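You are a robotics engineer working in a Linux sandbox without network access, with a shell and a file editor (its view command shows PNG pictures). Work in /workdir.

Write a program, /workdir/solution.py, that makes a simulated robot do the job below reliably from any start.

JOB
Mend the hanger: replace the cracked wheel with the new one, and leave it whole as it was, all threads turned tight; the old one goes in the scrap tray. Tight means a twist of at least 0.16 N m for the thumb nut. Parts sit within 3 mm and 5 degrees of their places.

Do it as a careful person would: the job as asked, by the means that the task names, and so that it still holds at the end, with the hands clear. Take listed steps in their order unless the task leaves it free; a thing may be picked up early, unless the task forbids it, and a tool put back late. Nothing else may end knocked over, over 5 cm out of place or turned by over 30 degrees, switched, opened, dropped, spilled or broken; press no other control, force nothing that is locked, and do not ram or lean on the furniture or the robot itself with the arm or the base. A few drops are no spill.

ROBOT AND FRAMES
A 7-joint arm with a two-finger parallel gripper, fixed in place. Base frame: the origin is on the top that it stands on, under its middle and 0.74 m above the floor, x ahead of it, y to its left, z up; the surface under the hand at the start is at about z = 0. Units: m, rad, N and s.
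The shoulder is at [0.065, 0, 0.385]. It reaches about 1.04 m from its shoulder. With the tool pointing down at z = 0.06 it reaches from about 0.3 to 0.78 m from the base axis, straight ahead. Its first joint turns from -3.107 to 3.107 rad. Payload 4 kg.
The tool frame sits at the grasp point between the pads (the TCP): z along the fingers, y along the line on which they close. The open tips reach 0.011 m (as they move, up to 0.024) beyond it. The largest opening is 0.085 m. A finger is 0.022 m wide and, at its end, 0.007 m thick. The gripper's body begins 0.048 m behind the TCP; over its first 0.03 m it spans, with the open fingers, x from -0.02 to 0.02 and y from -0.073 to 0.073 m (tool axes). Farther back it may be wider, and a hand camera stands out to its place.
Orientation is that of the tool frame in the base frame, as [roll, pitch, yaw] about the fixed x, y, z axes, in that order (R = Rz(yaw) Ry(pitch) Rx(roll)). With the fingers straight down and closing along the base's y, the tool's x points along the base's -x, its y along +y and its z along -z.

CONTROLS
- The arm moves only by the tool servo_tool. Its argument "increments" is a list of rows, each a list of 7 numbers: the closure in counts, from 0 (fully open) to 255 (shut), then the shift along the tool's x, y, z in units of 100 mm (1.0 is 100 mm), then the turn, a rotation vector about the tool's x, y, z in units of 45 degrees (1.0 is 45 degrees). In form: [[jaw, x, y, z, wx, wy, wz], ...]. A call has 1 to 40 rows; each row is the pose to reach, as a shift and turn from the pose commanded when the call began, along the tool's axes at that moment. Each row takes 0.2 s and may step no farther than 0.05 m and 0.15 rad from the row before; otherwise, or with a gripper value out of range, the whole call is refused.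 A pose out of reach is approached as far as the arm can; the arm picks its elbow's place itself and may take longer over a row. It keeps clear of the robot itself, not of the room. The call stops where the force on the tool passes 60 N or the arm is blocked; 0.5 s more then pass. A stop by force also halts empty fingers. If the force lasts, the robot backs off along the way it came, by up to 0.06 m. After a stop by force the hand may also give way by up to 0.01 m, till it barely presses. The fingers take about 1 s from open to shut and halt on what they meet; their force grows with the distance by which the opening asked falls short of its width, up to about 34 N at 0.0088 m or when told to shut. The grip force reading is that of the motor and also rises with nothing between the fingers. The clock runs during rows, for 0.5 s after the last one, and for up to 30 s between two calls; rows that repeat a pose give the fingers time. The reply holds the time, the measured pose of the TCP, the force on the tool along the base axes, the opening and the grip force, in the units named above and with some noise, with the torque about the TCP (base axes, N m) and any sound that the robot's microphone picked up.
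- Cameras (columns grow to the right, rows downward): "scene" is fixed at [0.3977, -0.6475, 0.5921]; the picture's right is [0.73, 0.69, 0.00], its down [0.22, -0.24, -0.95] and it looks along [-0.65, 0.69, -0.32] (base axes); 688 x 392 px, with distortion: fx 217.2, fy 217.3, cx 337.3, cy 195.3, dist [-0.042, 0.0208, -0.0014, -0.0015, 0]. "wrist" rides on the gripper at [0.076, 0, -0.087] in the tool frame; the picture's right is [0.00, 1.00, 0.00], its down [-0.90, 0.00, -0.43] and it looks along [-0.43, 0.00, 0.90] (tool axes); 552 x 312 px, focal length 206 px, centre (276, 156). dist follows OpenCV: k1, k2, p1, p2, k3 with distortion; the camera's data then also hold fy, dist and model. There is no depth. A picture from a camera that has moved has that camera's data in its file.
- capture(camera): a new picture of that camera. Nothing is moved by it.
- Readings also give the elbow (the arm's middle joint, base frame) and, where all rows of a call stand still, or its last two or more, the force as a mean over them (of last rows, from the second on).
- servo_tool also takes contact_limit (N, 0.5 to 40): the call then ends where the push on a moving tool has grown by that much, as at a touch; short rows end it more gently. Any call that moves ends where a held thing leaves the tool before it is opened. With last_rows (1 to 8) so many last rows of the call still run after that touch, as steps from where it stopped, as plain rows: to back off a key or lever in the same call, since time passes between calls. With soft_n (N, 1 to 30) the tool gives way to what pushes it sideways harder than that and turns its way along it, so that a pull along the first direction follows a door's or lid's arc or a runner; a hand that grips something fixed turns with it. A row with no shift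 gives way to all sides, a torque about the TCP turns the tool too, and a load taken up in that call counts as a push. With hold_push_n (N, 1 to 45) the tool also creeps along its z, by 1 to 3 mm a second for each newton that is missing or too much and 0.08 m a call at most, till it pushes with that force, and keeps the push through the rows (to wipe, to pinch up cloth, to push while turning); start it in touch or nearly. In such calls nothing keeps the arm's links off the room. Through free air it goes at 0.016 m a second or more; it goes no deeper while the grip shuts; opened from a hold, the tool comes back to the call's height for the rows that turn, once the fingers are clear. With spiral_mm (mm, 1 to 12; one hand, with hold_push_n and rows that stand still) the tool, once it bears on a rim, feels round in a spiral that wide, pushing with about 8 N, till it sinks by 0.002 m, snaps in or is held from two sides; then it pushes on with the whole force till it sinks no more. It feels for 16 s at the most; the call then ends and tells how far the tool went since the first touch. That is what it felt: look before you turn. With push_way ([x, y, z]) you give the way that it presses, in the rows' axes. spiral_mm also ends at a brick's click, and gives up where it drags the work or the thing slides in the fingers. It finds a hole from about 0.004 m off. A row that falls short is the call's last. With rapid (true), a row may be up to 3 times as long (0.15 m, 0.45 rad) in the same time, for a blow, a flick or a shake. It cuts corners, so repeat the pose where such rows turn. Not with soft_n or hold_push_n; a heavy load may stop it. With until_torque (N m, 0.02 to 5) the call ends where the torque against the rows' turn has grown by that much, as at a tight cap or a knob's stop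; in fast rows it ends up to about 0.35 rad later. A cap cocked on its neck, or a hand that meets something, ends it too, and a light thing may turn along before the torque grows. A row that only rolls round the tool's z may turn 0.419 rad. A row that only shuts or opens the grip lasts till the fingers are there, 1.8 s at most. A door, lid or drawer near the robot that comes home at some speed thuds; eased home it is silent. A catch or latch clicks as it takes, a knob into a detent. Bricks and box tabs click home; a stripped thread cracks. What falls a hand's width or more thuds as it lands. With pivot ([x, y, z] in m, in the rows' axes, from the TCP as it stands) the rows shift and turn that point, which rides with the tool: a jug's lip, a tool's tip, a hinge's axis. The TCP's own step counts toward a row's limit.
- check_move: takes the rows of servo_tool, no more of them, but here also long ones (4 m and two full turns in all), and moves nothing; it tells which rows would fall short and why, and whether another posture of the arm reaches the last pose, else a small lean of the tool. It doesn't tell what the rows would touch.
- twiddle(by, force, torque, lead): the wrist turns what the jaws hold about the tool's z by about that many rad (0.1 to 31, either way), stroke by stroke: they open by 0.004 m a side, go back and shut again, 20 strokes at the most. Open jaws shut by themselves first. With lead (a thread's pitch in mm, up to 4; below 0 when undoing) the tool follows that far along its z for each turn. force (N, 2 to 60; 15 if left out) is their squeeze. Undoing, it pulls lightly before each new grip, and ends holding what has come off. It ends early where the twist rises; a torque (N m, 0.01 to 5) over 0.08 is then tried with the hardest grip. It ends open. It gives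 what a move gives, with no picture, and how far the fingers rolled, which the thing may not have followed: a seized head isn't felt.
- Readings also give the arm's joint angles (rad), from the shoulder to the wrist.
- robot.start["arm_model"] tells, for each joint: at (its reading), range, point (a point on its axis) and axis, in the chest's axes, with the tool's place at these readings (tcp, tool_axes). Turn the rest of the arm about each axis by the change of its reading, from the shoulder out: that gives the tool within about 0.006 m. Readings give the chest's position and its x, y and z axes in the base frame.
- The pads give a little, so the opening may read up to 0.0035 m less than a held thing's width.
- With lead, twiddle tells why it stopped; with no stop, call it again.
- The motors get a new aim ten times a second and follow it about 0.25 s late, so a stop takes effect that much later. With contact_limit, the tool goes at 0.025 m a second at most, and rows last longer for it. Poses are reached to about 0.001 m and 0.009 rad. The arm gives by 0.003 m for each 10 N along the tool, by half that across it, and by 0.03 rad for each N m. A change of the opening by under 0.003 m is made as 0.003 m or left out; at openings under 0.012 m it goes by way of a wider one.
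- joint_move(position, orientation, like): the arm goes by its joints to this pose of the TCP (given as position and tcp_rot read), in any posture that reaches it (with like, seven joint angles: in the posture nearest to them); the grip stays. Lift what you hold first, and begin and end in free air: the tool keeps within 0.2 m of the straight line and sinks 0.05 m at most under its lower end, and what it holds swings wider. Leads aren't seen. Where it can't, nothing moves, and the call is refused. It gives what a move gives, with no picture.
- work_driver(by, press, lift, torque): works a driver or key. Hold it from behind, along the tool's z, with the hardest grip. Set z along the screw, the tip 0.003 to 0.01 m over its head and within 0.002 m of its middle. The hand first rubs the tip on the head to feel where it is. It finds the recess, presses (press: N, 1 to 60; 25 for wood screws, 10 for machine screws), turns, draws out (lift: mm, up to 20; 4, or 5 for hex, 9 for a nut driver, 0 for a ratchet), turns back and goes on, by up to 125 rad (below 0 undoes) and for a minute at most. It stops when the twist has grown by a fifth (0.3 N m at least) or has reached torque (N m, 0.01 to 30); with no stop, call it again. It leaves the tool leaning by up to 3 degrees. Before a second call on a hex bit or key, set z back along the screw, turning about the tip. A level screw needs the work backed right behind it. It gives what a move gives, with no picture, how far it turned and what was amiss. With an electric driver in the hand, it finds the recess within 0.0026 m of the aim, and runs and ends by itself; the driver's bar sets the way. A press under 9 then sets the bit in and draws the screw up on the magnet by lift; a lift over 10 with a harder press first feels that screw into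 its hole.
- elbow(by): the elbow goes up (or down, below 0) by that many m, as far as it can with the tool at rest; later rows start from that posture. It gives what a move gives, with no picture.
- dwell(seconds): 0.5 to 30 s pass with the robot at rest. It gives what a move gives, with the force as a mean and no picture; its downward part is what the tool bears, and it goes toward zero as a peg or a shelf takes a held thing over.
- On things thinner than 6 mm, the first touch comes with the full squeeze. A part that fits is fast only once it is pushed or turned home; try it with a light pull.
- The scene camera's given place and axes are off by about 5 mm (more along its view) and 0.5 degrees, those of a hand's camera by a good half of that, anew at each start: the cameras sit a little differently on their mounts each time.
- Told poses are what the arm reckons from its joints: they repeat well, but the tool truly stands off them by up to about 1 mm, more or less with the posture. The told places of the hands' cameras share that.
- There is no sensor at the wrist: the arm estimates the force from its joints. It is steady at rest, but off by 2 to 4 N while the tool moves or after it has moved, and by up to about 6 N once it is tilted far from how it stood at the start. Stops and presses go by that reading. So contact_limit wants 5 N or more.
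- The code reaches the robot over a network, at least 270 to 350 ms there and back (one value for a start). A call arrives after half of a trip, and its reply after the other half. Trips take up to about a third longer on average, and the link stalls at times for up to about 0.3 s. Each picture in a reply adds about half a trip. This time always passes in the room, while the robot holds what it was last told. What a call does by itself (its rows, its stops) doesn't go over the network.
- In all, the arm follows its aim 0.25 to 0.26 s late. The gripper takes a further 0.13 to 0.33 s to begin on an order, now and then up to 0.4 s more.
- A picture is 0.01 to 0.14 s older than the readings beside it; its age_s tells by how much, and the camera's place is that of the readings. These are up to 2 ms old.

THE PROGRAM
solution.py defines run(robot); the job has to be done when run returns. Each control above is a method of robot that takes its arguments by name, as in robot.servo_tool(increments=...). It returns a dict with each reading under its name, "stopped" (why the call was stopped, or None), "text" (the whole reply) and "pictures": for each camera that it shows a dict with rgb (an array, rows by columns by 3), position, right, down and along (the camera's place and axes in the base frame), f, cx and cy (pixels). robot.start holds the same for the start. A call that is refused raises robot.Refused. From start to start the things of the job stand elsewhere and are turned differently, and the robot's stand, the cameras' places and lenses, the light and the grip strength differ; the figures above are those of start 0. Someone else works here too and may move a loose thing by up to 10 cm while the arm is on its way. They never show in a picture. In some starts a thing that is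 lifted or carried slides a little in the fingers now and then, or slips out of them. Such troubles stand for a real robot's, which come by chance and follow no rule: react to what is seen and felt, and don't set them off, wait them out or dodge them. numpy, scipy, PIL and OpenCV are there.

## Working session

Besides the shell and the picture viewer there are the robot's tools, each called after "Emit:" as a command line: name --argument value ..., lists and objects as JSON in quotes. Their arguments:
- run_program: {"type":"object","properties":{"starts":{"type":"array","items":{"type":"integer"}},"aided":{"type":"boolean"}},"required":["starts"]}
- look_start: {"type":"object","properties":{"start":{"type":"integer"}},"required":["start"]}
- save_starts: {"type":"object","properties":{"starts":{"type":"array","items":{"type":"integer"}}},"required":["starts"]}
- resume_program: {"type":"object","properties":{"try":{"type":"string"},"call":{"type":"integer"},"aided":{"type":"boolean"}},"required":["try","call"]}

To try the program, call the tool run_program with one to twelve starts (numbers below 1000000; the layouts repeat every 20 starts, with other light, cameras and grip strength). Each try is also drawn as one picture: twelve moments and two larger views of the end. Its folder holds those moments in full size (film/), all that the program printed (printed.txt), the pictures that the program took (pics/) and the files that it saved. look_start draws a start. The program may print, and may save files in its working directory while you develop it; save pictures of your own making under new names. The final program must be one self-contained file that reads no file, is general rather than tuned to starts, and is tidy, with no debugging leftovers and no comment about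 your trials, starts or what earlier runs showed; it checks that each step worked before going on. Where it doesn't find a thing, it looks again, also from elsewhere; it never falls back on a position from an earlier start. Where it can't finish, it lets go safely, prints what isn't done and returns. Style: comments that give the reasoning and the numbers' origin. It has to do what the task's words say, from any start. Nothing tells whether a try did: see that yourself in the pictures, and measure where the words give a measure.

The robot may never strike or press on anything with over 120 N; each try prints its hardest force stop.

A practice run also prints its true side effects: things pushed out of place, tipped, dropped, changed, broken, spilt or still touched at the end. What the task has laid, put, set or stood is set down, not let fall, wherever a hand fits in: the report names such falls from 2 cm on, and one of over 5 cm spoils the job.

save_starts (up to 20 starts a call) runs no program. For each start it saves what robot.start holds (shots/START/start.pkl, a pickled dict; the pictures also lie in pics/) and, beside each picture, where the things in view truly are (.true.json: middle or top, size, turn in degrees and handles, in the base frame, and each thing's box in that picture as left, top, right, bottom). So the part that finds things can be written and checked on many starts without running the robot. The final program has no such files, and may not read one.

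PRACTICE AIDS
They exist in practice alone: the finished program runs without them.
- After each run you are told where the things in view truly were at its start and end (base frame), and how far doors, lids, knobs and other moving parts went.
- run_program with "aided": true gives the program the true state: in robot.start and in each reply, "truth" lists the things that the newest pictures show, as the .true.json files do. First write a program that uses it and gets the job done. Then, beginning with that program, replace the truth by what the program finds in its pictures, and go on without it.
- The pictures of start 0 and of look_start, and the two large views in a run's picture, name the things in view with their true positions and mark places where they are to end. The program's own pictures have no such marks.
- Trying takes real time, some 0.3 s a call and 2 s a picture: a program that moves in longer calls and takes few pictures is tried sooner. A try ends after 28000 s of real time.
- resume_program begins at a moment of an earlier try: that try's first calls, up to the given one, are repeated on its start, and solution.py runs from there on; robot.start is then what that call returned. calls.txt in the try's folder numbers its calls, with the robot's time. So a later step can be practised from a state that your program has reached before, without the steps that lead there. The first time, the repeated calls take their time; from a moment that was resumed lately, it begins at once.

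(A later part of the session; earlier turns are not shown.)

```bash
cd /workdir && sed -n 1,420p act.py
```

```text
# ------------------------------------------------------------------------------ the arm

CARRY = 0.125    # TCP height at which the finger tips and a held part clear the nuts by 18 mm
SHUT = 0.0
STROKE = 4.6     # the wrist rolls 3.05 rad either way; this keeps 0.75 rad from its stops


def down(yaw, lean=0.0):
    """Fingers down, the camera on the side that yaw points to, the fingers leaning that way."""
    return Rotation.from_euler("ZY", [yaw, -lean]).as_matrix() @ np.diag([1.0, -1.0, -1.0])


def azimuth(place):
    """The way from the arm's first joint to a place: at this yaw the wrist is in mid-range."""
    return np.arctan2(place[1], place[0] - 0.06)


def lean_for(place):
    """Upright, the hand works well out to 0.68 m; leaning adds the 0.31 m from wrist to TCP."""
    return np.arcsin(np.clip((np.hypot(place[0] - 0.06, place[1]) - 0.68) / 0.31, 0, 0.8))


class Hand:
    """Moves the tool to poses in the base frame.

    Rows count from the commanded pose, which the robot doesn't tell, so it is kept here as the
    aim. Joint friction leaves the measured pose about 0.5 mm off it.
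    """

    def __init__(self, robot):
        self.robot, self.mount = robot, np.zeros(6)
        self.gap = 0.085     # the opening that is asked for
        self.held = None     # the part being carried
        self.read(robot.start)
        self.lose_aim()

    def read(self, reply):
        self.tcp = np.array(reply["position"])
        self.axes = Rotation.from_euler("xyz", reply["tcp_rot"]).as_matrix()
        self.opening, self.twist = reply["grip_width"], reply["wrist_torque"][2]
        self.stopped = reply.get("stopped")

    def lose_aim(self):
        self.aim, self.aim_axes, self.readings = self.tcp, self.axes, 0

    def check_aim(self):
        """In free air the measured pose tells the aim: keeps a running mean of that."""
        error = self.tcp - self.aim
        self.readings = 1 if np.linalg.norm(error) > 0.002 else min(self.readings + 1, 5)
        turn = Rotation.from_matrix(self.aim_axes.T @ self.axes).as_rotvec()
        self.aim = self.aim + error / self.readings
        self.aim_axes = self.aim_axes @ Rotation.from_rotvec(turn / self.readings).as_matrix()

    def look(self):
        picture = self.robot.capture(camera="wrist")["pictures"]["wrist"]
        return View(picture, self.tcp, self.axes, self.opening, self.mount)

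    def servo(self, places, turns=None, **options):
        """One call through these places, with turns as rotation vectors in the tool's axes."""
        turns = np.zeros((len(places), 3)) if turns is None else turns
        jaw = np.full(len(places), round((0.085 - self.gap) * 3000))
        rows = np.c_[jaw, (np.array(places) - self.aim) @ self.aim_axes * 10, turns * 4 / PI]
        self.read(self.robot.servo_tool(increments=rows.tolist(), **options))
        self.aim = np.array(places[-1])
        self.aim_axes = self.aim_axes @ Rotation.from_rotvec(turns[-1]).as_matrix()
        if self.stopped or "hold_push_n" in options:
            self.lose_aim()
        part = self.held
        if part and (self.opening < part.kind.width - 0.005 or "left the tool" in str(self.stopped)):
            self.held = None
            part.pose = np.array([*self.tcp, part.pose[3]])
            raise Mishap(f"the {part.name} slipped out of the fingers")

    def move(self, place, axes=None, **options):
        """Along a straight line, in rows just under the longest allowed."""
        turn = np.zeros(3) if axes is None else Rotation.from_matrix(self.aim_axes.T @ axes).as_rotvec()
        shift = place - self.aim
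        count = int(max(np.linalg.norm(shift) / 0.04, np.linalg.norm(turn) / 0.14)) + 1
        parts = np.append(np.arange(1, count + 1) / count, 1)[:, None]
        self.servo(self.aim + parts * shift, parts * turn, **options)

    def grip(self, gap):
        self.gap = gap
        self.servo([self.aim])

    def release(self, gap):
        self.held = None
        self.grip(gap)

    def rise(self):
        """Straight up to the carrying height; a part that jams on a stud is not forced."""
        if self.aim[2] < CARRY - 0.005:
            self.move(np.array([*self.aim[:2], CARRY]), **({"contact_limit": 25} if self.held else {}))
            if self.stopped:
                self.release(min(self.opening + 0.015, 0.085))
                raise Mishap("the hand was held back on its way up")
            self.check_aim()

    def travel(self, place, axes):
        """Goes to above place, at the carrying height or higher."""
        self.rise()
        self.move(np.array([*place[:2], max(place[2], CARRY)]), axes)
        if self.stopped:
            raise Mishap(f"the arm stopped on its way: {self.stopped}")
        self.check_aim()

    def swing(self, place, axes):
        """Goes there by the joints, into a posture with the elbow up and the wrist unwound."""
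        self.move(np.array([*self.aim[:2], max(self.aim[2], 0.37)]))    # over the leaflet
        try:
            self.read(self.robot.joint_move(position=list(place), like=[0.3, 0.3, 0, 1.4, 0, 1.3, 1.3],
                                            orientation=Rotation.from_matrix(axes).as_euler("xyz").tolist()))
            self.lose_aim()
        except self.robot.Refused:
            self.travel(place, axes)

    def lower(self, z, slow=0.0, force=10):
        """Straight down to z or to a touch. A stop acts 0.25 s late, so the last stretch
        (slow) is taken at 10 mm a second, which adds no more than 8 N."""
        x, y, top = self.aim
        axes, bend = self.aim_axes, min(z + slow, top)
        heights = [*np.arange(top, bend, -0.005)[1:], *np.arange(bend, z, -0.002), z]
        self.servo([[x, y, height] for height in heights], contact_limit=force)
        self.aim, self.aim_axes = np.array([x, y, self.aim[2]]), axes    # a stop keeps to the line

    def feel(self, millimetres):
        """Presses down lightly and circles until the held part drops over the stud."""
        self.servo([self.aim] * 4, hold_push_n=8, spiral_mm=millimetres)

    def roll(self, angle, gap, end=None, rate=0.41, **options):
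        """Sets the grip, then rolls clockwise (seen from above) while going to end."""
        self.gap = gap
        shift = np.zeros(3) if end is None else end - self.aim
        parts = np.append(np.linspace(0, 1, int(abs(angle) / rate) + 2), 1)[:, None]
        self.servo(self.aim + parts * shift, parts * angle * UP, **options)

    def unwind(self):
        """Rises and rolls back to the middle of the wrist's range."""
        self.rise()
        self.roll(self.wound(), self.gap)

    def wound(self):
        """How far the wrist is wound anticlockwise from its middle."""
        yaw = np.arctan2(self.aim_axes[1, 0], self.aim_axes[0, 0])
        return (yaw - azimuth(self.aim) + PI) % (2 * PI) - PI

    def is_anchored(self):
        """Pulls by 5 mm, about 16 N: what a thread holds doesn't follow."""
        home, before = self.aim, self.tcp[2]
        self.move(home + 0.005 * UP)
        if self.tcp[2] - before > 0.002:
            return False
        self.servo([home])
        return True


# ------------------------------------------------------------------------------ the job

class Part:
    """A loose thing. pose: x, y, z of the middle of its top face, and its yaw, as last known."""

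    def __init__(self, name, kind, pose, mounted=False):
        self.name, self.kind, self.pose = name, kind, np.array(pose, float)
        self.mounted = mounted    # it sits on a stud, so it can't have been moved
        self.lost = False
        self.offset = None        # while it is held: its place in the tool frame
        # Opened by this much the fingers clear it by 7.5 mm or more a side.
        self.gap = kind.width + (0.015 if kind.width < 0.03 else 0.02)


class Job:
    def __init__(self, robot):
        self.hand = Hand(robot)
        self.hanger = self.studs = self.yard = self.tray = None
        self.parts, self.nuts = [], []
        self.steps = ["find the hanger, the new wheel and the tray", "take off the nuts",
                      "take off the cover plate", "take off the spacer",
                      "put the cracked wheel in the tray", "fit the new wheel", "fit the spacer",
                      "fit the cover plate", "screw on and tighten the nuts"]

    def add(self, name, kind, place, top, mounted=True):
        self.parts.append(Part(name, kind, [*place[:2], top, self.hanger[3]], mounted))
        return self.parts[-1]

    def on_hanger(self, x, y):
        return self.hanger[:3] * [1, 1, 0] + yaw_matrix(self.hanger[3]) @ [x, y, 0]

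    # -------------------------------------------------------------------------- finding

    def spot(self, part, views, centre, half, heights=None, least=0.5):
        """Looks for the part within half of centre; if it is there, updates its pose."""
        kind = part.kind
        heights = [part.pose[2]] if heights is None else heights
        yaws = [part.pose[3]]
        if kind is TRAY or (kind is PLATE and half > 0.05):
            yaws = np.radians(np.arange(-90, 90, 4))
        elif kind is PLATE:
            yaws = part.pose[3] + np.radians(np.arange(-6, 7, 2))
        for score, pose in match(views, kind.outline, centre, half, heights, yaws):
            if score < least:
                break
            # Another part of the same look (a wheel's hub resembles a spacer) is not this one.
            taken = any(other is not part and np.linalg.norm((other.pose - pose)[:3] / [2, 2, 1]) < 0.007
                        for other in self.parts)
            if not taken and max(view.share(kind.colour, pose, kind.face) for view in views) > 0.6:
                spread = [0.003, 0.003, 0.004 * (len(heights) > 1), 0.05 * (len(yaws) > 1)]
                part.pose = fit(views, kind.outline, pose, spread)[0]
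                return True
        return False

    def easy_axes(self, place):
        lean = lean_for(place)
        return down(azimuth(place), lean) if lean else down(self.hanger[3])

    def look_at(self, place, distance, back=0.0, axes=None):
        """A picture from that far along the tool; back keeps a held part out of the way."""
        axes = self.easy_axes(place) if axes is None else axes
        self.hand.travel(place[:3] - axes @ [back, 0, distance], axes)
        return self.hand.look()

    def search(self, part):
        """Looks round the place where the part was last known, in widening steps.

        It may lie on the hanger or hang on a stud, so each look is a pair that tells height.
        """
        if not self.hand.held:
            self.hand.grip(0.085)
        kind = part.kind
        heights = kind.height + np.arange(0, 0.001 if kind is TRAY else 0.085, 0.005)
        for x, y in ((0, 0), (0, -1), (1, 0), (-1, 0), (1, -1), (-1, -1), (0, 1), (1, 1), (2, 0), (0, -2)):
            centre = part.pose[:3] * [1, 1, 0] + [0.14 * x, 0.14 * y, 0]
            # The hand stays clear of the robot's stand and of the leaflet behind the hanger.
            stand = np.array([max(centre[0], 0.3), min(centre[1], self.hanger[1] + 0.06), 0])
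            views = [self.look_at(stand + [0, side, 0], 0.19) for side in (-0.04, 0.04)]
            found = self.spot(part, views, centre, 0.13, heights)
            stud = min(self.studs, key=lambda s: np.linalg.norm(s[:2] - part.pose[:2]))
            if not found and kind is SPACER and np.linalg.norm(stud[:2] - centre[:2]) < 0.02:
                # The stud hides much of it, but on the stud's axis there is little to mistake.
                found = self.spot(part, views, stud, 0.002, np.arange(SPACER_TOP, 0.085, 0.003), 0.3)
            if found:
                part.lost = False
                seat = self.hanger if kind is PLATE else stud
                part.mounted = np.linalg.norm(seat[:2] - part.pose[:2]) < 0.004
                if part.pose[2] < kind.height + 0.005:
                    part.pose[2] = kind.height
                return
        raise Unfinished(f"the {part.name} is nowhere to be seen")

    def height_map(self, view, grid):
        """How high things stand: what isn't plainly bare wood counts as high as the tray."""
        colours, seen = view.sample(view.project(grid))
        height = np.where(has_colour(cv2.blur(colours, (3, 3)), "wood") & seen, 0, TRAY.height)
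        x, y, _ = np.moveaxis((grid - self.hanger[:3]) @ yaw_matrix(self.hanger[3]), -1, 0)
        height[(np.abs(x) < 0.112) & (np.abs(y - 0.05) < 0.102)] = 0.018    # board and back plate
        height[np.hypot(np.abs(x) - STUD_X, y) < 0.029] = NUT_TOP
        return height

    def free_place(self, view, wish, half_x, half_y):
        """The middle of the bare patch of bench, of this size, that lies nearest to wish."""
        cell = 0.004
        grid = level_grid(wish, 0, 60, cell)
        patch = np.ones((2 * int(half_y / cell) + 1, 2 * int(half_x / cell) + 1))
        free = cv2.dilate(self.height_map(view, grid), patch) == 0
        # It has to be in upright reach, and so far in front that the gripper clears the studs.
        radius = np.hypot(grid[..., 0] - 0.06, grid[..., 1])
        ahead = (self.hanger[:3] - grid) @ yaw_matrix(self.hanger[3])[:, 1]
        places = grid[free & (radius > 0.28 + half_x) & (radius < 0.68 - half_x) & (ahead > 0.12)]
        if not len(places):
            raise Mishap("no bare place on the bench is in view")
        return places[np.argmin(np.linalg.norm(places - wish, axis=1))]

    def survey(self):
        """Finds the hanger, the tray and the new wheel, and the camera's error of mount."""
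        hand = self.hand
        for x, y in ((0.5, 0.15), (0.55, 0.0), (0.45, 0.28), (0.5, -0.2)):
            hand.swing([x, y, 0.44], down(PI / 2, 0.3))
            overview = hand.look()
            yaws = np.radians(np.arange(-30, 31, 3))
            score, pose = match([overview], HANGER, [x, y], 0.3, [0.0], yaws)[0]
            if score > 0.45:
                self.hanger = pose
                break
        else:
            raise Unfinished("the hanger is nowhere to be seen")

        # Seen from three sides, a shift of the camera can be told from a shift of the hanger.
        views = []
        for x, y, z, yaw in ((0, 0.02, 0.16, PI / 2), (0, 0.02, 0.16, 0), (0, 0.03, 0.16, -PI / 2),
                             (STUD_X, 0, 0.13, 0), (-STUD_X, 0, 0.13, 0)):
            hand.travel(self.on_hanger(x, y) + z * UP, down(pose[3] + yaw))
            views.append(hand.look())
        spread = [0.01, 0.01, 0.001, 0.05] + [0.003] * 3 + [0.006] * 3
        numbers, share = fit(views, HANGER, [*pose, *hand.mount], spread, (10, 8, 6, 4, 3, 2, 1.5, 1.5))
        if share < 0.45:
            raise Unfinished("the hanger doesn't look as it should")
        self.hanger, hand.mount = numbers[:4], numbers[4:]
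        self.studs = [self.on_hanger(x, 0) for x in (STUD_X, -STUD_X)]

        overview.set_mount(hand.mount)
        beside = self.on_hanger(0.22, 0)
        self.tray = self.add("tray", TRAY, beside, TRAY.height, mounted=False)
        wheel = self.add("new wheel", NEW_WHEEL, beside, NEW_WHEEL.height, mounted=False)
        for part in (self.tray, wheel):
            if not self.spot(part, [overview], beside, 0.3, least=0.6):
                self.search(part)
        # The parts that come off wait in front of the hanger, within 0.26 by 0.12 m.
        self.yard = self.free_place(overview, self.on_hanger(0, -0.14), 0.13, 0.06)
        return wheel

    def cracked_stud(self):
        """The stud whose wheel shows dark lines on its face, and the other one."""
        self.hand.grip(0.085)
        for back in (0.03, 0.06, 0.0):
            view = self.look_at(self.on_hanger(0, 0), 0.13, back)
            depths = [crack_depth(view, stud) for stud in self.studs]
            if max(depths) > 0.1 and max(depths) > 2 * min(depths):
                return self.studs[np.argmax(depths)], self.studs[np.argmin(depths)]
        raise Unfinished("it can't be seen which wheel is cracked")

    # -------------------------------------------------------------------------- taking

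    @staticmethod
    def grip_place(part, axes):
        """The TCP that has the part's axis between the pads and the tips at their depth."""
        kind = part.kind
        lean = np.arccos(min(-axes[2, 2], 1))
        middle = min(kind.height / 2, kind.depth)
        # Leaning, it is a corner of the 22 mm wide finger that reaches lowest.
        beyond = (kind.depth - middle - 0.011 * np.sin(lean)) / np.cos(lean)
        return part.pose[:3] - middle * UP - axes[:, 2] * (tip_reach(kind.width) - beyond)

    def roomiest_axes(self, part, view, lean):
        """Turns the grip on a round part so that the open hand stays clear of its neighbours."""
        cells, cell = 60, 0.002
        height = self.height_map(view, level_grid(part.pose, 0, cells, cell))
        tip, half = tip_reach(part.kind.width), part.gap / 2
        hull = [(0.014, half, tip), (0.014, half + 0.011, tip), (0.02, half + 0.026, tip - 0.034),
                (0.025, 0.075, -0.048)]    # the finger tip, its knuckle and the gripper's body
        probes = np.array([(a * x, b * y, z) for x, y, z in hull for a in (-1, 0, 1) for b in (-1, 1)])

        def cost(turn):
            axes = down(ahead + turn, lean)
            points = self.grip_place(part, axes) + probes @ axes.T
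            col, row = np.clip(np.round((points - part.pose[:3]) / cell).astype(int)[:, :2].T + cells, 0, 2 * cells)
            return np.maximum(height[row, col] - points[:, 2], 0).sum() + 0.005 * abs(turn)

        ahead = azimuth(part.pose) if lean else self.hanger[3]
        widest = 0.8 if lean else 1.6    # a lean gains reach only while it points outward
        return down(ahead + min(np.arange(-widest, widest + 0.1, 0.2), key=cost), lean)

    def pick(self, part, bound_for=None):
        """Takes the part up. If it is bound for a far place, with the lean that it needs there."""
        hand, kind = self.hand, part.kind
        if part.lost:
            self.search(part)
        hand.grip(part.gap)
        lean = max(lean_for(part.pose), 0 if bound_for is None else lean_for(bound_for.pose))
        axes = down(azimuth(part.pose), lean) if lean else down(self.hanger[3])
        if kind is PLATE:
            axes = down(part.pose[3])
        hand.travel(self.grip_place(part, axes), axes)

        threaded = part.mounted and kind is NUT
        if threaded:
            hand.roll(hand.wound() + STROKE / 2, part.gap)
            axes = down(azimuth(part.pose) - STROKE / 2)
        elif not part.mounted:
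            view = hand.look()
            if not self.spot(part, [view], part.pose, 0.02):
                raise Mishap(f"the {part.name} isn't where it was")
            axes = down(part.pose[3]) if kind is PLATE else self.roomiest_axes(part, view, lean)
        place = self.grip_place(part, axes)
        if threaded or not part.mounted:
            hand.travel(place, axes)

        hand.lower(place[2], slow=0.004)
        if hand.stopped:
            # The tips are on the ground, and they reach out farther as they shut.
            clear = hand.tcp[2] + tip_reach(kind.width) - tip_reach(part.gap) + 0.0008
            if clear > place[2] + kind.depth - 0.0025:
                raise Mishap(f"something keeps the fingers from the {part.name}")
            hand.move(np.array([*hand.aim[:2], clear]))
        hand.grip(SHUT)
        if abs(hand.opening - kind.width) > 0.003:
            raise Mishap(f"the fingers missed the {part.name}")
        if not part.mounted and not self.spot(part, [hand.look()], part.pose, 0.02, least=0.4):
            raise Mishap(f"the {part.name} doesn't sit squarely between the fingers")
        part.offset = (part.pose[:3] - hand.tcp) @ hand.axes * [1, 0, 1]    # the jaws centre it
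        if threaded:
            self.unscrew(part)
        hand.held, part.mounted = part, False
        hand.rise()
        if threaded:
            hand.unwind()

    def unscrew(self, nut):
        """Turns the nut off stroke by stroke, rising with the thread, until it follows a pull."""
        hand = self.hand
        for _ in range(16):    # ten strokes make its 7.3 turns
            hand.roll(-STROKE, SHUT, hand.aim + PITCH * STROKE / (2 * PI) * UP)
            if abs(hand.opening - NUT.width) > 0.003:
                raise Mishap("the fingers lost the nut")
            if not hand.is_anchored():
                return
            hand.roll(STROKE, nut.gap)
        raise Unfinished("a nut doesn't come off")

    # -------------------------------------------------------------------------- putting

    def set_down(self, part, place, axes):
        """Lowers the held part until its foot touches at place, and lets go."""
        hand = self.hand
        top = place + part.kind.height * UP
        target = top - axes @ part.offset
        hand.travel(target, axes)
        hand.lower(target[2] - 0.004, slow=0.016)
        # It may have slid down in the fingers by some mm; a higher touch is on something else.
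        if hand.tcp[2] > target[2] + 0.012:
            raise Mishap(f"something is in the way under the {part.name}")
        hand.release(part.gap)
```

```bash
cd /workdir && sed -n 421,1000p act.py; cat dev.py
```

```text
        part.pose = np.array([*top, np.arctan2(axes[1, 0], axes[0, 0])])
        hand.rise()

    def held_axes(self, place):
        """The tool's axes at place, with the lean that keeps the held part level."""
        lean = np.arcsin(np.clip(self.hand.aim_axes[2, 0], 0, 1))
        lean = max(lean if lean > 0.02 else 0, lean_for(place))
        return down(azimuth(place), lean) if lean else down(self.hanger[3])

    def park(self, part, wish=None):
        """Sets the held part on a bare place of the bench."""
        wish = self.yard + [0.1, 0, 0] if wish is None else wish
        axes = self.held_axes(wish)
        view = self.look_at(wish, 0.17, 0.04, axes)
        half_x = 0.1 if part.kind is PLATE else part.gap / 2 + 0.008
        self.set_down(part, self.free_place(view, wish, half_x, part.gap / 2 + 0.018), axes)

    def park_plate(self, plate):
        """Lays the plate across the two parked nuts, where the fingers can reach round it."""
        view = self.look_at(self.yard + [0, 0.1, 0], 0.15)    # from aside, past the plate
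        if all(self.spot(nut, [view], nut.pose, 0.02) for nut in self.nuts):
            a, b = sorted((nut.pose[:3] for nut in self.nuts), key=lambda place: place[0])
            if 0.07 < np.linalg.norm(b - a) < 0.13:
                return self.set_down(plate, (a + b) / 2, down(np.arctan2(b[1] - a[1], b[0] - a[0])))
        return self.park(plate)

    def scrap(self, wheel):
        """Sets the held wheel in the middle of the tray, and sees that it lies there."""
        hand, tray = self.hand, self.tray
        for _ in range(4):
            before = tray.pose
            view = self.look_at(before, 0.16, 0.05, self.held_axes(before))
            if not self.spot(tray, [view], before, 0.13):
                self.search(tray)
            elif np.linalg.norm(tray.pose[:2] - before[:2]) < 0.03:
                break    # it was in full view
        floor = np.array([*tray.pose[:2], TRAY_FLOOR])
        self.set_down(wheel, floor, self.held_axes(floor))
        view = self.look_at(floor, 0.15, 0.04)
        if not (self.spot(wheel, [view], floor, 0.05) and view.share("red", wheel.pose, 0.04) > 0.8):
            raise Mishap("the cracked wheel isn't in the tray")

    def slide_on(self, part, seat, top, axes):
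        """Lowers the held part over a stud until its top is at that height. Says if it got there.

        The stud's tip has about 1 mm of play in the hole and its shoulder 0.5 mm, so the part
        may catch at either, and is then felt on.
        """
        hand = self.hand
        if hand.aim_axes[2, 0] > 0.02:
            raise Mishap(f"the {part.name} needs an upright grip")
        target = seat + top * UP - axes @ part.offset
        hand.travel(target, axes)
        hand.lower(target[2] - 0.003, slow=STUD_TOP + part.kind.height - top + 0.008, force=8)
        for millimetres in (3, 3, 3, 6):
            if hand.tcp[2] < target[2] + 0.002:
                break
            hand.feel(millimetres)
        return hand.tcp[2] < target[2] + 0.002

    def mount(self, part, seat, top):
        if not self.slide_on(part, seat, top, down(self.hanger[3])):
            raise Mishap(f"the {part.name} doesn't go all the way down")
        self.hand.release(part.gap)
        part.pose, part.mounted = np.array([*seat[:2], top, self.hanger[3]]), True
        self.hand.rise()

    def screw_on(self, nut, stud):
        """Starts the held nut on its thread, runs it down and tightens it."""
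        hand = self.hand
        hand.travel(stud, self.held_axes(stud))
        if hand.aim_axes[2, 0] < 0.02:
            hand.roll(hand.wound() - STROKE / 2, SHUT)
        self.slide_on(nut, stud, NUT_TOP_LOOSE, down(azimuth(stud) + STROKE / 2))
        hand.roll(STROKE, SHUT, hold_push_n=5)
        if not hand.is_anchored():
            hand.unwind()
            raise Mishap("the nut didn't catch the thread")
        hand.held, nut.mounted = None, True
        nut.pose = np.array([*stud[:2], NUT_TOP, 0])
        lowest = self.grip_place(nut, down(0))[2]
        for stroke in range(1, 18):
            place = np.array([*stud[:2], max(hand.tcp[2], lowest + 0.001)])
            hand.roll(hand.wound() - STROKE / 2, nut.gap, place)
            # The seat is a hard stop near the tenth stroke, and is met slowly. The twist that
            # the arm reckons wavers by 0.15 N m, so only a rise of 0.4 N m counts.
            hand.roll(STROKE, SHUT, place - PITCH * STROKE / (2 * PI) * UP,
                      rate=0.41 if stroke < 7 else 0.125, until_torque=0.4)
            if hand.stopped and self.tighten():
                break
        else:
            raise Unfinished("a nut doesn't get tight")
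        hand.grip(nut.gap)
        hand.unwind()
        # A nut that jammed on its way would feel tight too, but stand higher.
        view = self.look_at(nut.pose, 0.05)
        if not self.spot(nut, [view], stud, 0.001, NUT_TOP + np.arange(0, 0.012, 0.002)) \
                or nut.pose[2] > NUT_TOP + 0.004:
            raise Mishap("the nut isn't down on the plate")

    def tighten(self):
        """Winds the wrist up against the seat until it holds over twice the 0.16 N m asked for.

        The wrist gives 0.03 rad for each N m and the pads as much, so a step adds 0.4 N m.
        """
        hand = self.hand
        slack = hand.twist
        for _ in range(4):
            hand.roll(0.025, SHUT)
            if hand.twist - slack > 0.35:
                return True
        return False

    # -------------------------------------------------------------------------- the whole

    def transfer(self, part, put, *where, bound_for=None):
        """Picks the part and puts it; after a mishap finds it again, or takes a fresh grip."""
        hand = self.hand
        for _ in range(8):
            try:
                if hand.held:
                    (self.park_plate if part.kind is PLATE else self.park)(part)
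                self.pick(part, bound_for)
                return put(part, *where)
            except Mishap as mishap:
                print(f"{mishap}; trying again")
                if not hand.held:
                    part.lost = True
                    hand.grip(max(hand.gap, part.gap))
                    hand.unwind()
        raise Unfinished(f"the {part.name} can't be handled")

    def done(self):
        print("done:", self.steps.pop(0))

    def mend(self):
        new_wheel = self.survey()
        self.done()
        self.nuts = [self.add("nut", NUT, stud, NUT_TOP) for stud in self.studs]
        for nut, x in zip(self.nuts, (0.01, -0.09)):
            self.transfer(nut, self.park, self.yard + [x, 0, 0])
        self.done()
        plate = self.add("cover plate", PLATE, self.hanger, PLATE_TOP)
        self.transfer(plate, self.park_plate)
        self.done()
        stud, sound_stud = self.cracked_stud()
        self.add("sound wheel", NEW_WHEEL, sound_stud, WHEEL_TOP)
        self.add("other spacer", SPACER, sound_stud, SPACER_TOP)
        old_wheel = self.add("cracked wheel", OLD_WHEEL, stud, WHEEL_TOP)
        spacer = self.add("spacer", SPACER, stud, SPACER_TOP)
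        self.transfer(spacer, self.park)
        self.done()
        self.transfer(old_wheel, self.scrap, bound_for=self.tray)
        self.done()
        for part, seat, top in ((new_wheel, stud, WHEEL_TOP), (spacer, stud, SPACER_TOP),
                                (plate, self.on_hanger(0, 0), PLATE_TOP)):
            self.transfer(part, self.mount, seat, top)
            self.done()
        for nut, stud in zip(self.nuts, self.studs):
            self.transfer(nut, self.screw_on, stud)
        self.done()

    def withdraw(self):
        """Sets down whatever is still held, and takes the open hand up and away."""
        hand = self.hand
        if hand.held:
            try:
                self.park(hand.held)
            except Mishap:
                if hand.held:
                    hand.lower(0.02, slow=0.016)
        hand.release(min(hand.opening + 0.015, 0.085))
        hand.move(np.array([*hand.aim[:2], max(hand.aim[2], 0.22)]))


def run(robot):
    job = Job(robot)
    try:
        job.mend()
    except (Mishap, Unfinished, robot.Refused) as trouble:
        print(f"Stopped: {trouble}. Not done: {'; '.join(job.steps)}.")
    job.withdraw()


# ---- practice-only logging wrapper
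import pickle as _pk, builtins as _bi, traceback as _tb
_run = run
DROP = {}
class _Spy:
    def __init__(s, robot):
        s.r = robot; s.start = robot.start; s.Refused = robot.Refused; s.log = []; s.last = robot.start
        s.f = open('full.txt', 'w'); s.n = 0; s.job = None
    def __getattr__(s, name):
        def call(**k):
            import sys
            fr = sys._getframe(1); chain = []
            while fr and fr.f_code.co_name not in ('run', 'mend'):
                chain.append(fr.f_code.co_name); fr = fr.f_back
            tag = '/'.join(c for c in reversed(chain) if c not in ('servo', 'transfer', '<listcomp>'))
            r = getattr(s.r, name)(**k); s.n += 1
            if name == 'capture':
                r2 = dict(r); r2['arm'] = {a: s.last[a] for a in ('position', 'tcp_rot', 'grip_width')}; r2['tag'] = tag; r2['n'] = s.n
                r2['mount'] = s.job.hand.mount.copy(); r2['hanger'] = s.job.hanger; s.log.append(r2)
                _bi.print(s.n, 'PIC', len(s.log) - 1, tag, file=s.f)
            else:
                s.last = L = r; p = np.array(L['position'])
                t = [l[:70] for l in L['text'].split('\n') if not l.startswith(('chest', 'elbow', 'joint', 'time_s', 'position', 'tcp_rot', 'wrist_', 'mean force', 'grip'))]
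                T = [f"<{x['name'][-9:]} {np.round(np.array(x['centre'])*1000).astype(int).tolist()} {x['yaw']:.0f} t{x['tilt']}>" for x in L.get('truth', []) if 'centre' in x and np.linalg.norm(np.array(x['centre']) - p) < 0.035]
                _bi.print(s.n, f"{L['time_s']:.0f}s", tag, len(k.get('increments', [])), *[f'{a[:4]}={b}' for a, b in k.items() if a not in ('increments', 'position', 'orientation', 'like')],
                          'p', np.round(p * 1000, 1).tolist(), 'r', L['tcp_rot'], 'F', np.round(L.get('mean force', L['wrist_force']), 1).tolist(), 'Tz', L['wrist_torque'][2],
                          'w', round(L['grip_width'] * 1000, 1), 'gf', round(L['gripper_force']), 'q7', L['joint angles'][6], 'el', L['elbow'][2], *t, *T, file=s.f)
            s.f.flush()
            return r
        return call
def run(robot):
    global print, match, Job
    spy = _Spy(robot)
    def print(*a):
        _bi.print('##', *a, file=spy.f)
        if not str(a[0]).startswith('done'): _bi.print(f"{spy.last['time_s']:.0f}s call {spy.n}:", *a)
    m0, s0, i0 = match, Job.spot, Job.__init__
    def match(*a):
        c = m0(*a); _bi.print('   match', [(round(float(k[0]), 2), np.round(k[1] * 1000).astype(int).tolist()) for k in c[:2]], file=spy.f); return c
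    def spot(self, part, *a, **k):
        ok = s0(self, part, *a, **k); _bi.print('   spot', part.name, ok, np.round(part.pose * 1000, 1).tolist(), file=spy.f); return ok
    def init(self, r): i0(self, r); spy.job = self
    Job.spot, Job.__init__ = spot, init
    if 'hook' in globals(): hook(spy)
    try: _run(spy)
    except Exception: _bi.print(_tb.format_exc()[-1200:])
    _bi.print('left:', spy.job.steps, f"{spy.last['time_s']:.0f}s", spy.n, 'calls')
    _bi.print('hanger', spy.job.hanger, 'yard', spy.job.yard, file=spy.f); spy.f.flush()
    _pk.dump(spy.log, open('log.pkl', 'wb'))
```

```bash
cd /workdir && ls runs | tail; f=$(ls -d runs/013*230*); sed -e 's/\[//g; s/\]//g; s/, / /g' $f/full.txt | awk '/done: fit the spacer/{p=1} p' | cut -c1-220 | head -130
```

```text
012_start213
012_start214
012_start215
012_start216
012_start217
012_start222
012_start223
012_start230
013_start119
013_start230
## done: fit the spacer
186 451s pick/grip 1 p 356.3 190.3 125.3 r 3.138 0.0 0.0 F 1.5 -0.4 -0.1 Tz -0.03 w 56.0 gf 0 q7 -0.14 el 0.726
187 453s pick/travel/move 7 p 433.0 -25.7 125.1 r -3.14 0.002 0.001 F 1.0 0.8 0.4 Tz 0.11 w 56.0 gf 0 q7 0.363 el 0.722
188 PIC 20 pick/look
   match (0.87 434 -24 21 3) (0.55 425 -24 21 3)
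   spot cover plate True 433.7 -24.4 21.0 2.7
189 455s pick/travel/move 2 p 434.1 -25.1 125.2 r -3.142 0.002 0.001 F 1.1 0.5 0.8 Tz 0.15 w 56.0 gf 0 q7 0.36 el 0.7219
190 460s pick/lower 20 cont=10 p 433.8 -24.3 31.7 r -3.142 0.002 0.001 F 2.2 -1.9 2.3 Tz 0.07 w 56.0 gf 0 q7 0.405 el 0.652 <ver plate 433 -25 19 0 t0>
191 462s pick/grip 1 p 433.9 -24.4 31.9 r -3.142 0.002 0.001 F 2.0 -1.9 2.6 Tz 0.1 w 35.5 gf 42 q7 0.403 el 0.652 <ver plate 433 -24 19 0 t0>
192 PIC 21 pick/look
   match (0.9 434 -24 21 3) (0.46 422 -24 21 3)
   spot cover plate True 433.9 -24.4 21.0 0.6
193 468s pick/rise/move 4 cont=25 p 433.7 -24.5 124.8 r -3.142 0.0 0.001 F 2.8 0.6 -1.1 Tz -0.16 w 35.5 gf 41 q7 0.379 el 0.721 <ver plate 433 -25 111 0 t0>
194 470s mount/slide_on/travel/move 8 p 299.0 190.2 125.5 r -3.142 0.002 0.001 F 2.5 -0.7 -0.7 Tz 0.0 w 35.5 gf 42 q7 -0.178 el 0.737 <ver plate 299 190 112 0 t0>
195 475s mount/slide_on/lower 20 cont=8 p 299.9 190.6 76.2 r -3.142 0.002 0.001 F 2.3 0.3 -1.2 Tz 0.0 w 35.5 gf 42 q7 -0.127 el 0.699 stopped in row 20: the force on the tool changed by as much as was ask <ver plate 299 
196 476s mount/release/grip 1 p 300.0 190.6 76.2 r -3.142 0.002 0.001 F 2.3 0.2 0.4 Tz 0.03 w 55.3 gf 0 q7 -0.126 el 0.699 <ver plate 300 191 63 0 t0>
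197 478s mount/rise/move 3 p 299.7 189.7 125.0 r -3.142 0.002 0.001 F 2.5 -0.1 -0.4 Tz -0.04 w 55.3 gf 0 q7 -0.176 el 0.7371
## done: fit the cover plate
198 479s pick/grip 1 p 299.8 189.7 124.8 r -3.142 0.002 0.001 F 2.5 -0.1 -0.4 Tz -0.04 w 43.2 gf 0 q7 -0.176 el 0.7371
199 482s pick/travel/move 9 p 483.0 -25.1 125.0 r -3.142 0.002 0.001 F 1.1 0.4 1.6 Tz -0.14 w 43.2 gf 0 q7 0.323 el 0.7058
200 PIC 22 pick/look
   match (0.9 483 -25 16 -1) (0.2 474 -23 16 -1)
   spot nut True 482.7 -24.6 16.0 -1.0
201 484s pick/travel/move 2 p 482.9 -24.7 125.2 r -3.142 0.002 0.001 F 1.2 0.3 1.6 Tz -0.15 w 43.2 gf 0 q7 0.321 el 0.7058
202 489s pick/lower 22 cont=10 p 482.9 -24.4 25.8 r -3.142 0.002 0.001 F 1.5 1.3 1.6 Tz -0.06 w 43.2 gf 0 q7 0.365 el 0.6372 <thumb nut 482 -26 8 68 t0>
203 491s pick/grip 1 p 483.0 -24.4 26.1 r -3.142 0.002 0.001 F 1.5 1.3 1.7 Tz -0.06 w 27.2 gf 43 q7 0.365 el 0.6372 <thumb nut 483 -25 8 68 t0>
204 PIC 23 pick/look
   match (0.8 482 -24 16 -1) (0.35 491 -26 16 -1)
   spot nut True 482.1 -24.0 16.0 -1.0
205 496s pick/rise/move 4 cont=25 p 482.4 -24.0 125.2 r -3.142 0.0 0.001 F 1.7 0.2 0.4 Tz -0.21 w 27.2 gf 43 q7 0.332 el 0.7059 <thumb nut 482 -24 107 68 t0>
206 499s screw_on/travel/move 8 p 354.1 190.2 124.4 r -3.142 0.002 0.001 F 2.0 0.1 0.5 Tz 0.06 w 27.2 gf 42 q7 -0.176 el 0.726 <thumb nut 354 190 106 68 t0>
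207 502s screw_on/roll 10 p 355.2 190.5 124.6 r 3.136 0.002 2.866 F 2.7 -0.9 -0.1 Tz 0.11 w 27.2 gf 43 q7 1.667 el 0.718 <thumb nut 356 191 107 -128 t1>
208 503s screw_on/slide_on/travel/move 2 p 355.2 190.6 124.6 r 3.136 0.002 2.866 F 2.8 -0.8 -0.4 Tz 0.1 w 27.2 gf 42 q7 1.669 el 0.718 <thumb nut 356 191 107 -128 t1>
209 506s screw_on/slide_on/lower 10 cont=8 p 354.4 189.7 100.6 r 3.138 0.002 2.866 F 2.2 -1.7 1.3 Tz -0.03 w 27.2 gf 43 q7 1.618 el 0.7041 stopped in row 10: the force on the tool changed by as much as was ask <thumb nut
210 514s screw_on/roll 14 hold=5 p 354.8 189.6 99.3 r -3.14 -0.002 -1.738 F 2.1 0.3 1.6 Tz -0.1 w 27.2 gf 43 q7 -1.328 el 0.6869 <thumb nut 355 190 81 -32 t0>
211 515s screw_on/is_anchored/move 2 p 354.8 189.6 99.3 r -3.14 -0.004 -1.737 F 3.2 1.1 -11.8 Tz -0.09 w 27.2 gf 42 q7 -1.328 el 0.6869 <thumb nut 355 190 81 -32 t0>
212 516s screw_on/is_anchored 1 p 354.8 189.6 99.3 r -3.14 -0.002 -1.737 F 0.7 -0.3 -0.4 Tz -0.09 w 27.2 gf 43 q7 -1.328 el 0.6869 <thumb nut 355 190 81 -32 t0>
213 521s screw_on/roll 14 p 354.1 190.0 98.5 r 3.138 0.002 2.882 F 1.0 -0.6 0.7 Tz -0.04 w 43.2 gf 0 q7 1.457 el 0.6938 <thumb nut 355 190 81 -32 t0>
214 526s screw_on/roll 14 unti=0.4 p 354.8 189.5 97.3 r -3.141 0.0 -1.73 F 2.6 -3.0 2.2 Tz -0.09 w 27.2 gf 43 q7 -1.311 el 0.686 <thumb nut 355 190 80 59 t0>
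215 530s screw_on/roll 14 p 354.8 190.1 96.4 r 3.138 0.003 2.88 F 2.2 -1.0 0.8 Tz -0.04 w 43.2 gf 0 q7 1.45 el 0.694 <thumb nut 355 190 80 59 t0>
216 536s screw_on/roll 14 unti=0.4 p 354.9 189.6 95.3 r -3.14 -0.001 -1.73 F 1.7 -4.0 2.1 Tz -0.03 w 27.2 gf 42 q7 -1.312 el 0.6859 <thumb nut 355 190 79 149 t0>
217 540s screw_on/roll 14 p 354.4 190.7 94.7 r 3.138 0.002 2.881 F 2.1 0.8 1.5 Tz 0.0 w 43.2 gf 0 q7 1.464 el 0.6931 <thumb nut 355 190 79 148 t0>
218 545s screw_on/roll 14 unti=0.4 p 355.0 189.4 94.0 r -3.142 0.0 -1.735 F 1.9 -3.9 0.3 Tz 0.05 w 27.2 gf 42 q7 -1.302 el 0.684 <thumb nut 355 190 78 -122 t0>
219 550s screw_on/roll 14 p 354.5 189.8 93.8 r 3.139 0.005 2.878 F 1.2 0.6 0.8 Tz -0.1 w 43.2 gf 0 q7 1.438 el 0.6919 <thumb nut 355 190 78 -122 t0>
220 555s screw_on/roll 14 unti=0.4 p 354.8 189.5 93.0 r 3.142 0.0 -1.73 F 3.0 -2.7 0.4 Tz 0.11 w 27.2 gf 43 q7 -1.299 el 0.6839 <thumb nut 355 190 77 -31 t0>
221 560s screw_on/roll 14 p 355.1 190.3 93.1 r 3.14 0.002 2.878 F 1.6 -0.6 0.3 Tz -0.03 w 43.2 gf 0 q7 1.436 el 0.691 <thumb nut 355 190 77 -31 t0>
222 565s screw_on/roll 14 unti=0.4 p 355.0 190.0 91.9 r -3.14 -0.002 -1.733 F 1.1 -4.1 0.7 Tz 0.06 w 27.2 gf 43 q7 -1.321 el 0.685 <thumb nut 355 190 76 58 t0>
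223 570s screw_on/roll 14 p 355.2 189.9 92.6 r 3.138 -0.002 2.88 F 1.6 1.1 0.7 Tz -0.01 w 43.2 gf 0 q7 1.452 el 0.69 <thumb nut 355 190 76 58 t0>
224 575s screw_on/roll 14 unti=0.4 p 354.7 190.0 91.3 r -3.141 -0.002 -1.73 F 2.2 -2.9 1.2 Tz -0.05 w 27.2 gf 42 q7 -1.328 el 0.6849 <thumb nut 355 190 75 149 t0>
225 580s screw_on/roll 14 p 354.9 190.2 92.2 r 3.138 0.005 2.878 F 2.2 0.1 0.6 Tz -0.01 w 43.2 gf 0 q7 1.431 el 0.6909 <thumb nut 355 190 75 149 t0>
226 589s screw_on/roll 39 unti=0.4 p 354.8 189.7 91.0 r -3.142 0.0 -1.717 F 2.3 -3.3 0.7 Tz 0.28 w 27.2 gf 43 q7 -1.361 el 0.69 <thumb nut 355 190 74 -121 t0>
227 594s screw_on/roll 14 p 354.9 190.9 92.5 r -3.141 -0.002 2.88 F 1.7 -0.2 0.3 Tz -0.18 w 43.2 gf 0 q7 1.433 el 0.6888 <thumb nut 355 190 74 -121 t0>
228 596s screw_on/roll 39 unti=0.4 p 354.5 190.0 92.3 r -3.14 0.002 2.742 F 0.6 -0.1 0.7 Tz 0.02 w 28.0 gf 43 q7 1.328 el 0.692 stopped in row 3: the torque grew by the amount asked; the commanded p <thumb nut 355 190 74
229 598s screw_on/tighten/roll 3 p 354.4 190.0 92.3 r -3.141 0.004 2.731 F 0.4 -0.3 0.7 Tz 0.62 w 28.5 gf 43 q7 1.316 el 0.693 <thumb nut 355 190 74 -129 t0>
230 599s screw_on/grip 1 p 354.5 190.0 92.3 r 3.141 0.004 2.714 F 0.2 0.2 0.6 Tz 0.03 w 43.2 gf 0 q7 1.304 el 0.6932 <thumb nut 355 190 74 -129 t0>
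231 600s screw_on/unwind/rise/move 2 p 354.2 190.2 125.7 r 3.141 0.004 2.714 F 2.4 0.7 0.9 Tz -0.01 w 43.2 gf 0 q7 1.384 el 0.712
232 603s screw_on/unwind/roll 8 p 354.7 190.0 125.2 r 3.136 0.002 0.572 F 1.1 -0.1 0.3 Tz -0.09 w 43.2 gf 0 q7 -0.03 el 0.7289
233 605s screw_on/look_at/travel/move 6 p 354.6 190.3 131.7 r 3.138 0.003 -0.002 F 1.3 -0.7 1.5 Tz -0.03 w 43.2 gf 0 q7 -0.387 el 0.7332
234 PIC 24 screw_on/look_at/look
   match (0.78 356 190 84 0)
   spot nut True 356.6 190.1 85.2 0.0
235 607s pick/grip 1 p 354.7 190.2 131.6 r 3.138 0.003 0.0 F 1.3 -0.7 1.5 Tz -0.04 w 43.2 gf 0 q7 -0.387 el 0.7332
236 609s pick/travel/move 7 p 382.5 -25.8 124.2 r 3.14 0.003 0.0 F 1.6 0.7 0.2 Tz -0.05 w 43.2 gf 0 q7 0.124 el 0.7351
237 PIC 25 pick/look
   match (0.86 383 -25 16 -1) (0.2 387 -17 16 -1)
   spot nut True 383.4 -25.8 16.0 -1.0
238 611s pick/travel/move 2 p 383.2 -26.5 124.5 r 3.14 0.003 0.0 F 1.4 0.7 0.2 Tz -0.06 w 43.2 gf 0 q7 0.124 el 0.7351
239 616s pick/lower 22 cont=10 p 383.8 -26.0 25.5 r 3.138 0.003 0.0 F 1.7 0.0 1.3 Tz 0.13 w 43.2 gf 0 q7 0.126 el 0.6489 <thumb nut 383 -26 8 67 t0>
240 618s pick/grip 1 p 383.8 -26.0 25.7 r 3.138 0.003 0.0 F 1.8 -0.0 1.3 Tz 0.13 w 27.2 gf 43 q7 0.126 el 0.6502 <thumb nut 383 -26 8 68 t0>
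241 PIC 26 pick/look
   match (0.76 383 -26 16 -1) (0.39 392 -24 16 -1)
   spot nut True 382.8 -25.8 16.0 -1.0
242 623s pick/rise/move 4 cont=25 p 383.3 -26.4 125.7 r 3.138 0.002 0.0 F 1.5 0.2 0.1 Tz -0.16 w 27.2 gf 42 q7 0.119 el 0.736 <thumb nut 383 -26 108 68 t0>
243 626s screw_on/travel/move 8 p 245.1 190.6 124.7 r -3.136 -0.002 -0.004 F 1.6 0.2 0.7 Tz -0.06 w 27.2 gf 43 q7 -0.452 el 0.7449 <thumb nut 245 191 107 67 t0>
244 629s screw_on/roll 10 p 245.5 190.7 124.7 r 3.14 -0.002 3.094 F 1.7 0.5 0.2 Tz 0.08 w 27.2 gf 43 q7 1.311 el 0.7351 <thumb nut 247 191 107 -115 t0>
245 630s screw_on/slide_on/travel/move 2 p 245.4 190.7 124.8 r 3.14 -0.002 3.093 F 1.7 0.5 0.2 Tz 0.08 w 27.2 gf 43 q7 1.309 el 0.7351 <thumb nut 247 191 107 -115 t0>
246 633s screw_on/slide_on/lower 10 cont=8 p 244.2 189.4 100.4 r -3.141 -0.002 3.093 F 2.2 -0.5 1.6 Tz -0.07 w 27.2 gf 43 q7 1.169 el 0.721 stopped in row 10: the force on the tool changed by as much as was ask <thumb nu
247 641s screw_on/roll 14 hold=5 p 245.2 189.0 99.5 r -3.141 -0.003 -1.51 F 3.3 -5.4 3.2 Tz 0.09 w 27.2 gf 42 q7 -1.192 el 0.722 <thumb nut 245 190 81 -19 t0>
248 642s screw_on/is_anchored/move 2 p 245.2 189.1 99.6 r 3.14 -0.009 -1.51 F 3.7 -5.3 -14.8 Tz 0.06 w 27.2 gf 42 q7 -1.203 el 0.7221 <thumb nut 245 190 81 -19 t0>
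249 643s screw_on/is_anchored 1 p 245.2 189.0 99.5 r 3.142 -0.007 -1.51 F 2.9 -4.4 5.5 Tz 0.06 w 27.2 gf 43 q7 -1.197 el 0.722 <thumb nut 245 190 81 -19 t0>
250 648s screw_on/roll 14 p 244.7 192.3 97.8 r 3.138 0.002 3.101 F 1.3 -0.9 0.7 Tz 0.01 w 43.2 gf 0 q7 1.152 el 0.7201 <thumb nut 245 190 81 -19 t0>
251 652s screw_on/roll 14 unti=0.4 p 244.9 189.3 96.6 r -3.14 -0.002 -1.502 F 2.0 -5.0 1.8 Tz 0.03 w 27.2 gf 43 q7 -1.18 el 0.7202 <thumb nut 245 190 80 71 t0>
252 657s screw_on/roll 14 p 244.7 192.2 94.9 r 3.138 0.0 3.11 F 1.5 0.8 1.2 Tz -0.01 w 43.2 gf 0 q7 1.14 el 0.7168 <thumb nut 245 190 80 71 t0>
253 661s screw_on/roll 14 unti=0.4 p 244.7 189.1 93.9 r -3.14 -0.004 -1.499 F 1.7 -7.0 1.2 Tz 0.01 w 27.2 gf 42 q7 -1.18 el 0.7179 <thumb nut 245 190 79 161 t0>
254 665s screw_on/roll 14 p 244.5 191.7 92.0 r 3.14 0.003 3.114 F 1.0 -0.2 0.7 Tz -0.07 w 43.2 gf 0 q7 1.131 el 0.7157 <thumb nut 245 190 79 161 t0>
255 670s screw_on/roll 14 unti=0.4 p 244.7 189.1 91.2 r -3.138 -0.004 -1.504 F 1.1 -6.7 1.2 Tz 0.0 w 27.2 gf 43 q7 -1.176 el 0.7151 <thumb nut 245 190 78 -109 t0>
256 675s screw_on/roll 14 p 244.7 191.7 91.3 r 3.136 0.002 3.112 F 1.3 1.2 1.0 Tz -0.08 w 43.2 gf 0 q7 1.134 el 0.7149 <thumb nut 245 190 78 -109 t0>
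257 679s screw_on/roll 14 unti=0.4 p 244.7 189.0 90.0 r -3.14 -0.004 -1.505 F 2.6 -7.3 1.0 Tz 0.09 w 26.7 gf 43 q7 -1.173 el 0.7141 <thumb nut 245 190 77 -19 t0>
258 684s screw_on/roll 14 p 245.1 192.0 91.1 r 3.136 0.0 3.107 F 0.9 0.9 0.7 Tz -0.05 w 43.2 gf 0 q7 1.134 el 0.7151 <thumb nut 245 190 77 -19 t0>
259 688s screw_on/roll 14 unti=0.4 p 244.8 189.5 89.8 r -3.141 -0.003 -1.501 F 0.6 -6.4 0.9 Tz -0.05 w 27.2 gf 43 q7 -1.169 el 0.714 <thumb nut 245 190 76 72 t0>
260 693s screw_on/roll 14 p 244.7 191.9 91.2 r 3.14 0.002 3.108 F 0.7 -1.0 0.9 Tz 0.01 w 43.2 gf 0 q7 1.133 el 0.715 <thumb nut 245 190 76 72 t0>
261 697s screw_on/roll 14 unti=0.4 p 244.9 189.2 90.1 r -3.14 -0.003 -1.503 F 1.8 -8.4 0.9 Tz 0.04 w 27.2 gf 42 q7 -1.173 el 0.7139 <thumb nut 245 190 75 161 t0>
262 702s screw_on/roll 14 p 244.8 192.0 90.8 r 3.136 0.004 3.105 F 1.3 0.0 0.5 Tz -0.06 w 43.2 gf 0 q7 1.131 el 0.7151 <thumb nut 245 190 75 161 t0>
263 712s screw_on/roll 39 unti=0.4 p 245.0 189.0 89.7 r 3.14 -0.005 -1.489 F 1.8 1.2 1.2 Tz 0.2 w 27.2 gf 43 q7 -1.162 el 0.714 stopped in row 39: the torque grew by the amount asked; the commanded  <thumb nut 245 190 74
264 713s screw_on/tighten/roll 3 p 245.0 189.0 89.7 r 3.14 -0.005 -1.504 F 1.7 0.7 1.0 Tz 0.36 w 27.2 gf 42 q7 -1.169 el 0.714 <thumb nut 245 190 74 -108 t0>
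265 715s screw_on/tighten/roll 3 p 245.0 189.0 89.7 r 3.14 -0.007 -1.524 F 1.7 0.8 1.2 Tz 0.35 w 27.2 gf 43 q7 -1.18 el 0.714 <thumb nut 245 190 74 -109 t0>
266 716s screw_on/tighten/roll 3 p 244.9 189.0 89.7 r 3.14 -0.007 -1.552 F 1.9 0.5 1.2 Tz 0.37 w 27.2 gf 42 q7 -1.196 el 0.7141 <thumb nut 245 190 74 -111 t0>
267 718s screw_on/tighten/roll 3 p 244.9 189.0 89.7 r 3.14 -0.007 -1.576 F 1.8 1.2 0.9 Tz 0.29 w 27.2 gf 43 q7 -1.208 el 0.714 <thumb nut 245 190 74 -112 t0>
268 722s screw_on/roll 14 p 245.3 190.4 92.9 r -3.14 0.002 3.101 F 1.1 -0.8 -0.9 Tz -0.06 w 43.2 gf 0 q7 1.133 el 0.716 <thumb nut 245 190 74 -112 t0>
269 724s screw_on/roll 39 unti=0.4 p 244.7 189.7 92.7 r -3.136 0.003 3.011 F 1.6 -1.5 1.1 Tz 0.31 w 27.5 gf 43 q7 1.084 el 0.716 stopped in row 3: the torque grew by the amount asked; the commanded p <thumb nut 245 190 7
270 726s screw_on/tighten/roll 3 p 244.7 189.7 92.7 r -3.136 0.003 3.008 F 2.3 -1.4 1.3 Tz 0.85 w 27.5 gf 43 q7 1.082 el 0.716 <thumb nut 245 190 74 -117 t0>
271 727s screw_on/grip 1 p 244.7 189.7 92.7 r -3.136 0.004 2.979 F 1.8 -1.0 1.0 Tz 0.08 w 42.8 gf 0 q7 1.068 el 0.716 <thumb nut 245 190 74 -116 t0>
272 728s screw_on/unwind/rise/move 2 p 245.3 190.2 124.9 r -3.136 0.004 2.979 F 1.0 -1.9 0.4 Tz 0.02 w 42.8 gf 0 q7 1.244 el 0.7369
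273 731s screw_on/unwind/roll 8 p 244.8 190.0 124.9 r 3.134 0.004 0.799 F 1.0 0.7 0.8 Tz -0.07 w 42.8 gf 0 q7 0.009 el 0.7452
274 733s screw_on/look_at/travel/move 7 p 245.0 189.6 132.6 r 3.138 0.003 -0.003 F 1.0 -0.4 0.3 Tz -0.18 w 42.8 gf 0 q7 -0.422 el 0.751
275 PIC 27 screw_on/look_at/look
   match (0.77 245 190 82 0)
   spot nut True 245.4 190.2 82.5 -0.0
## done: screw on and tighten the nuts
276 735s withdraw/release/grip 1 p 244.9 189.5 132.5 r 3.138 0.003 -0.002 F 0.9 -0.4 0.3 Tz -0.18 w 58.0 gf 0 q7 -0.422 el 0.7499
277 737s withdraw/move 4 p 244.6 189.0 219.8 r -3.14 0.002 -0.002 F 0.5 -0.5 2.2 Tz -0.05 w 57.5 gf 0 q7 -0.606 el 0.7939
hanger  2.99995948e-01  1.90142898e-01  2.83866449e-04 -1.02893624e-03 yard  0.4718519  -0.02585703  0.        
```

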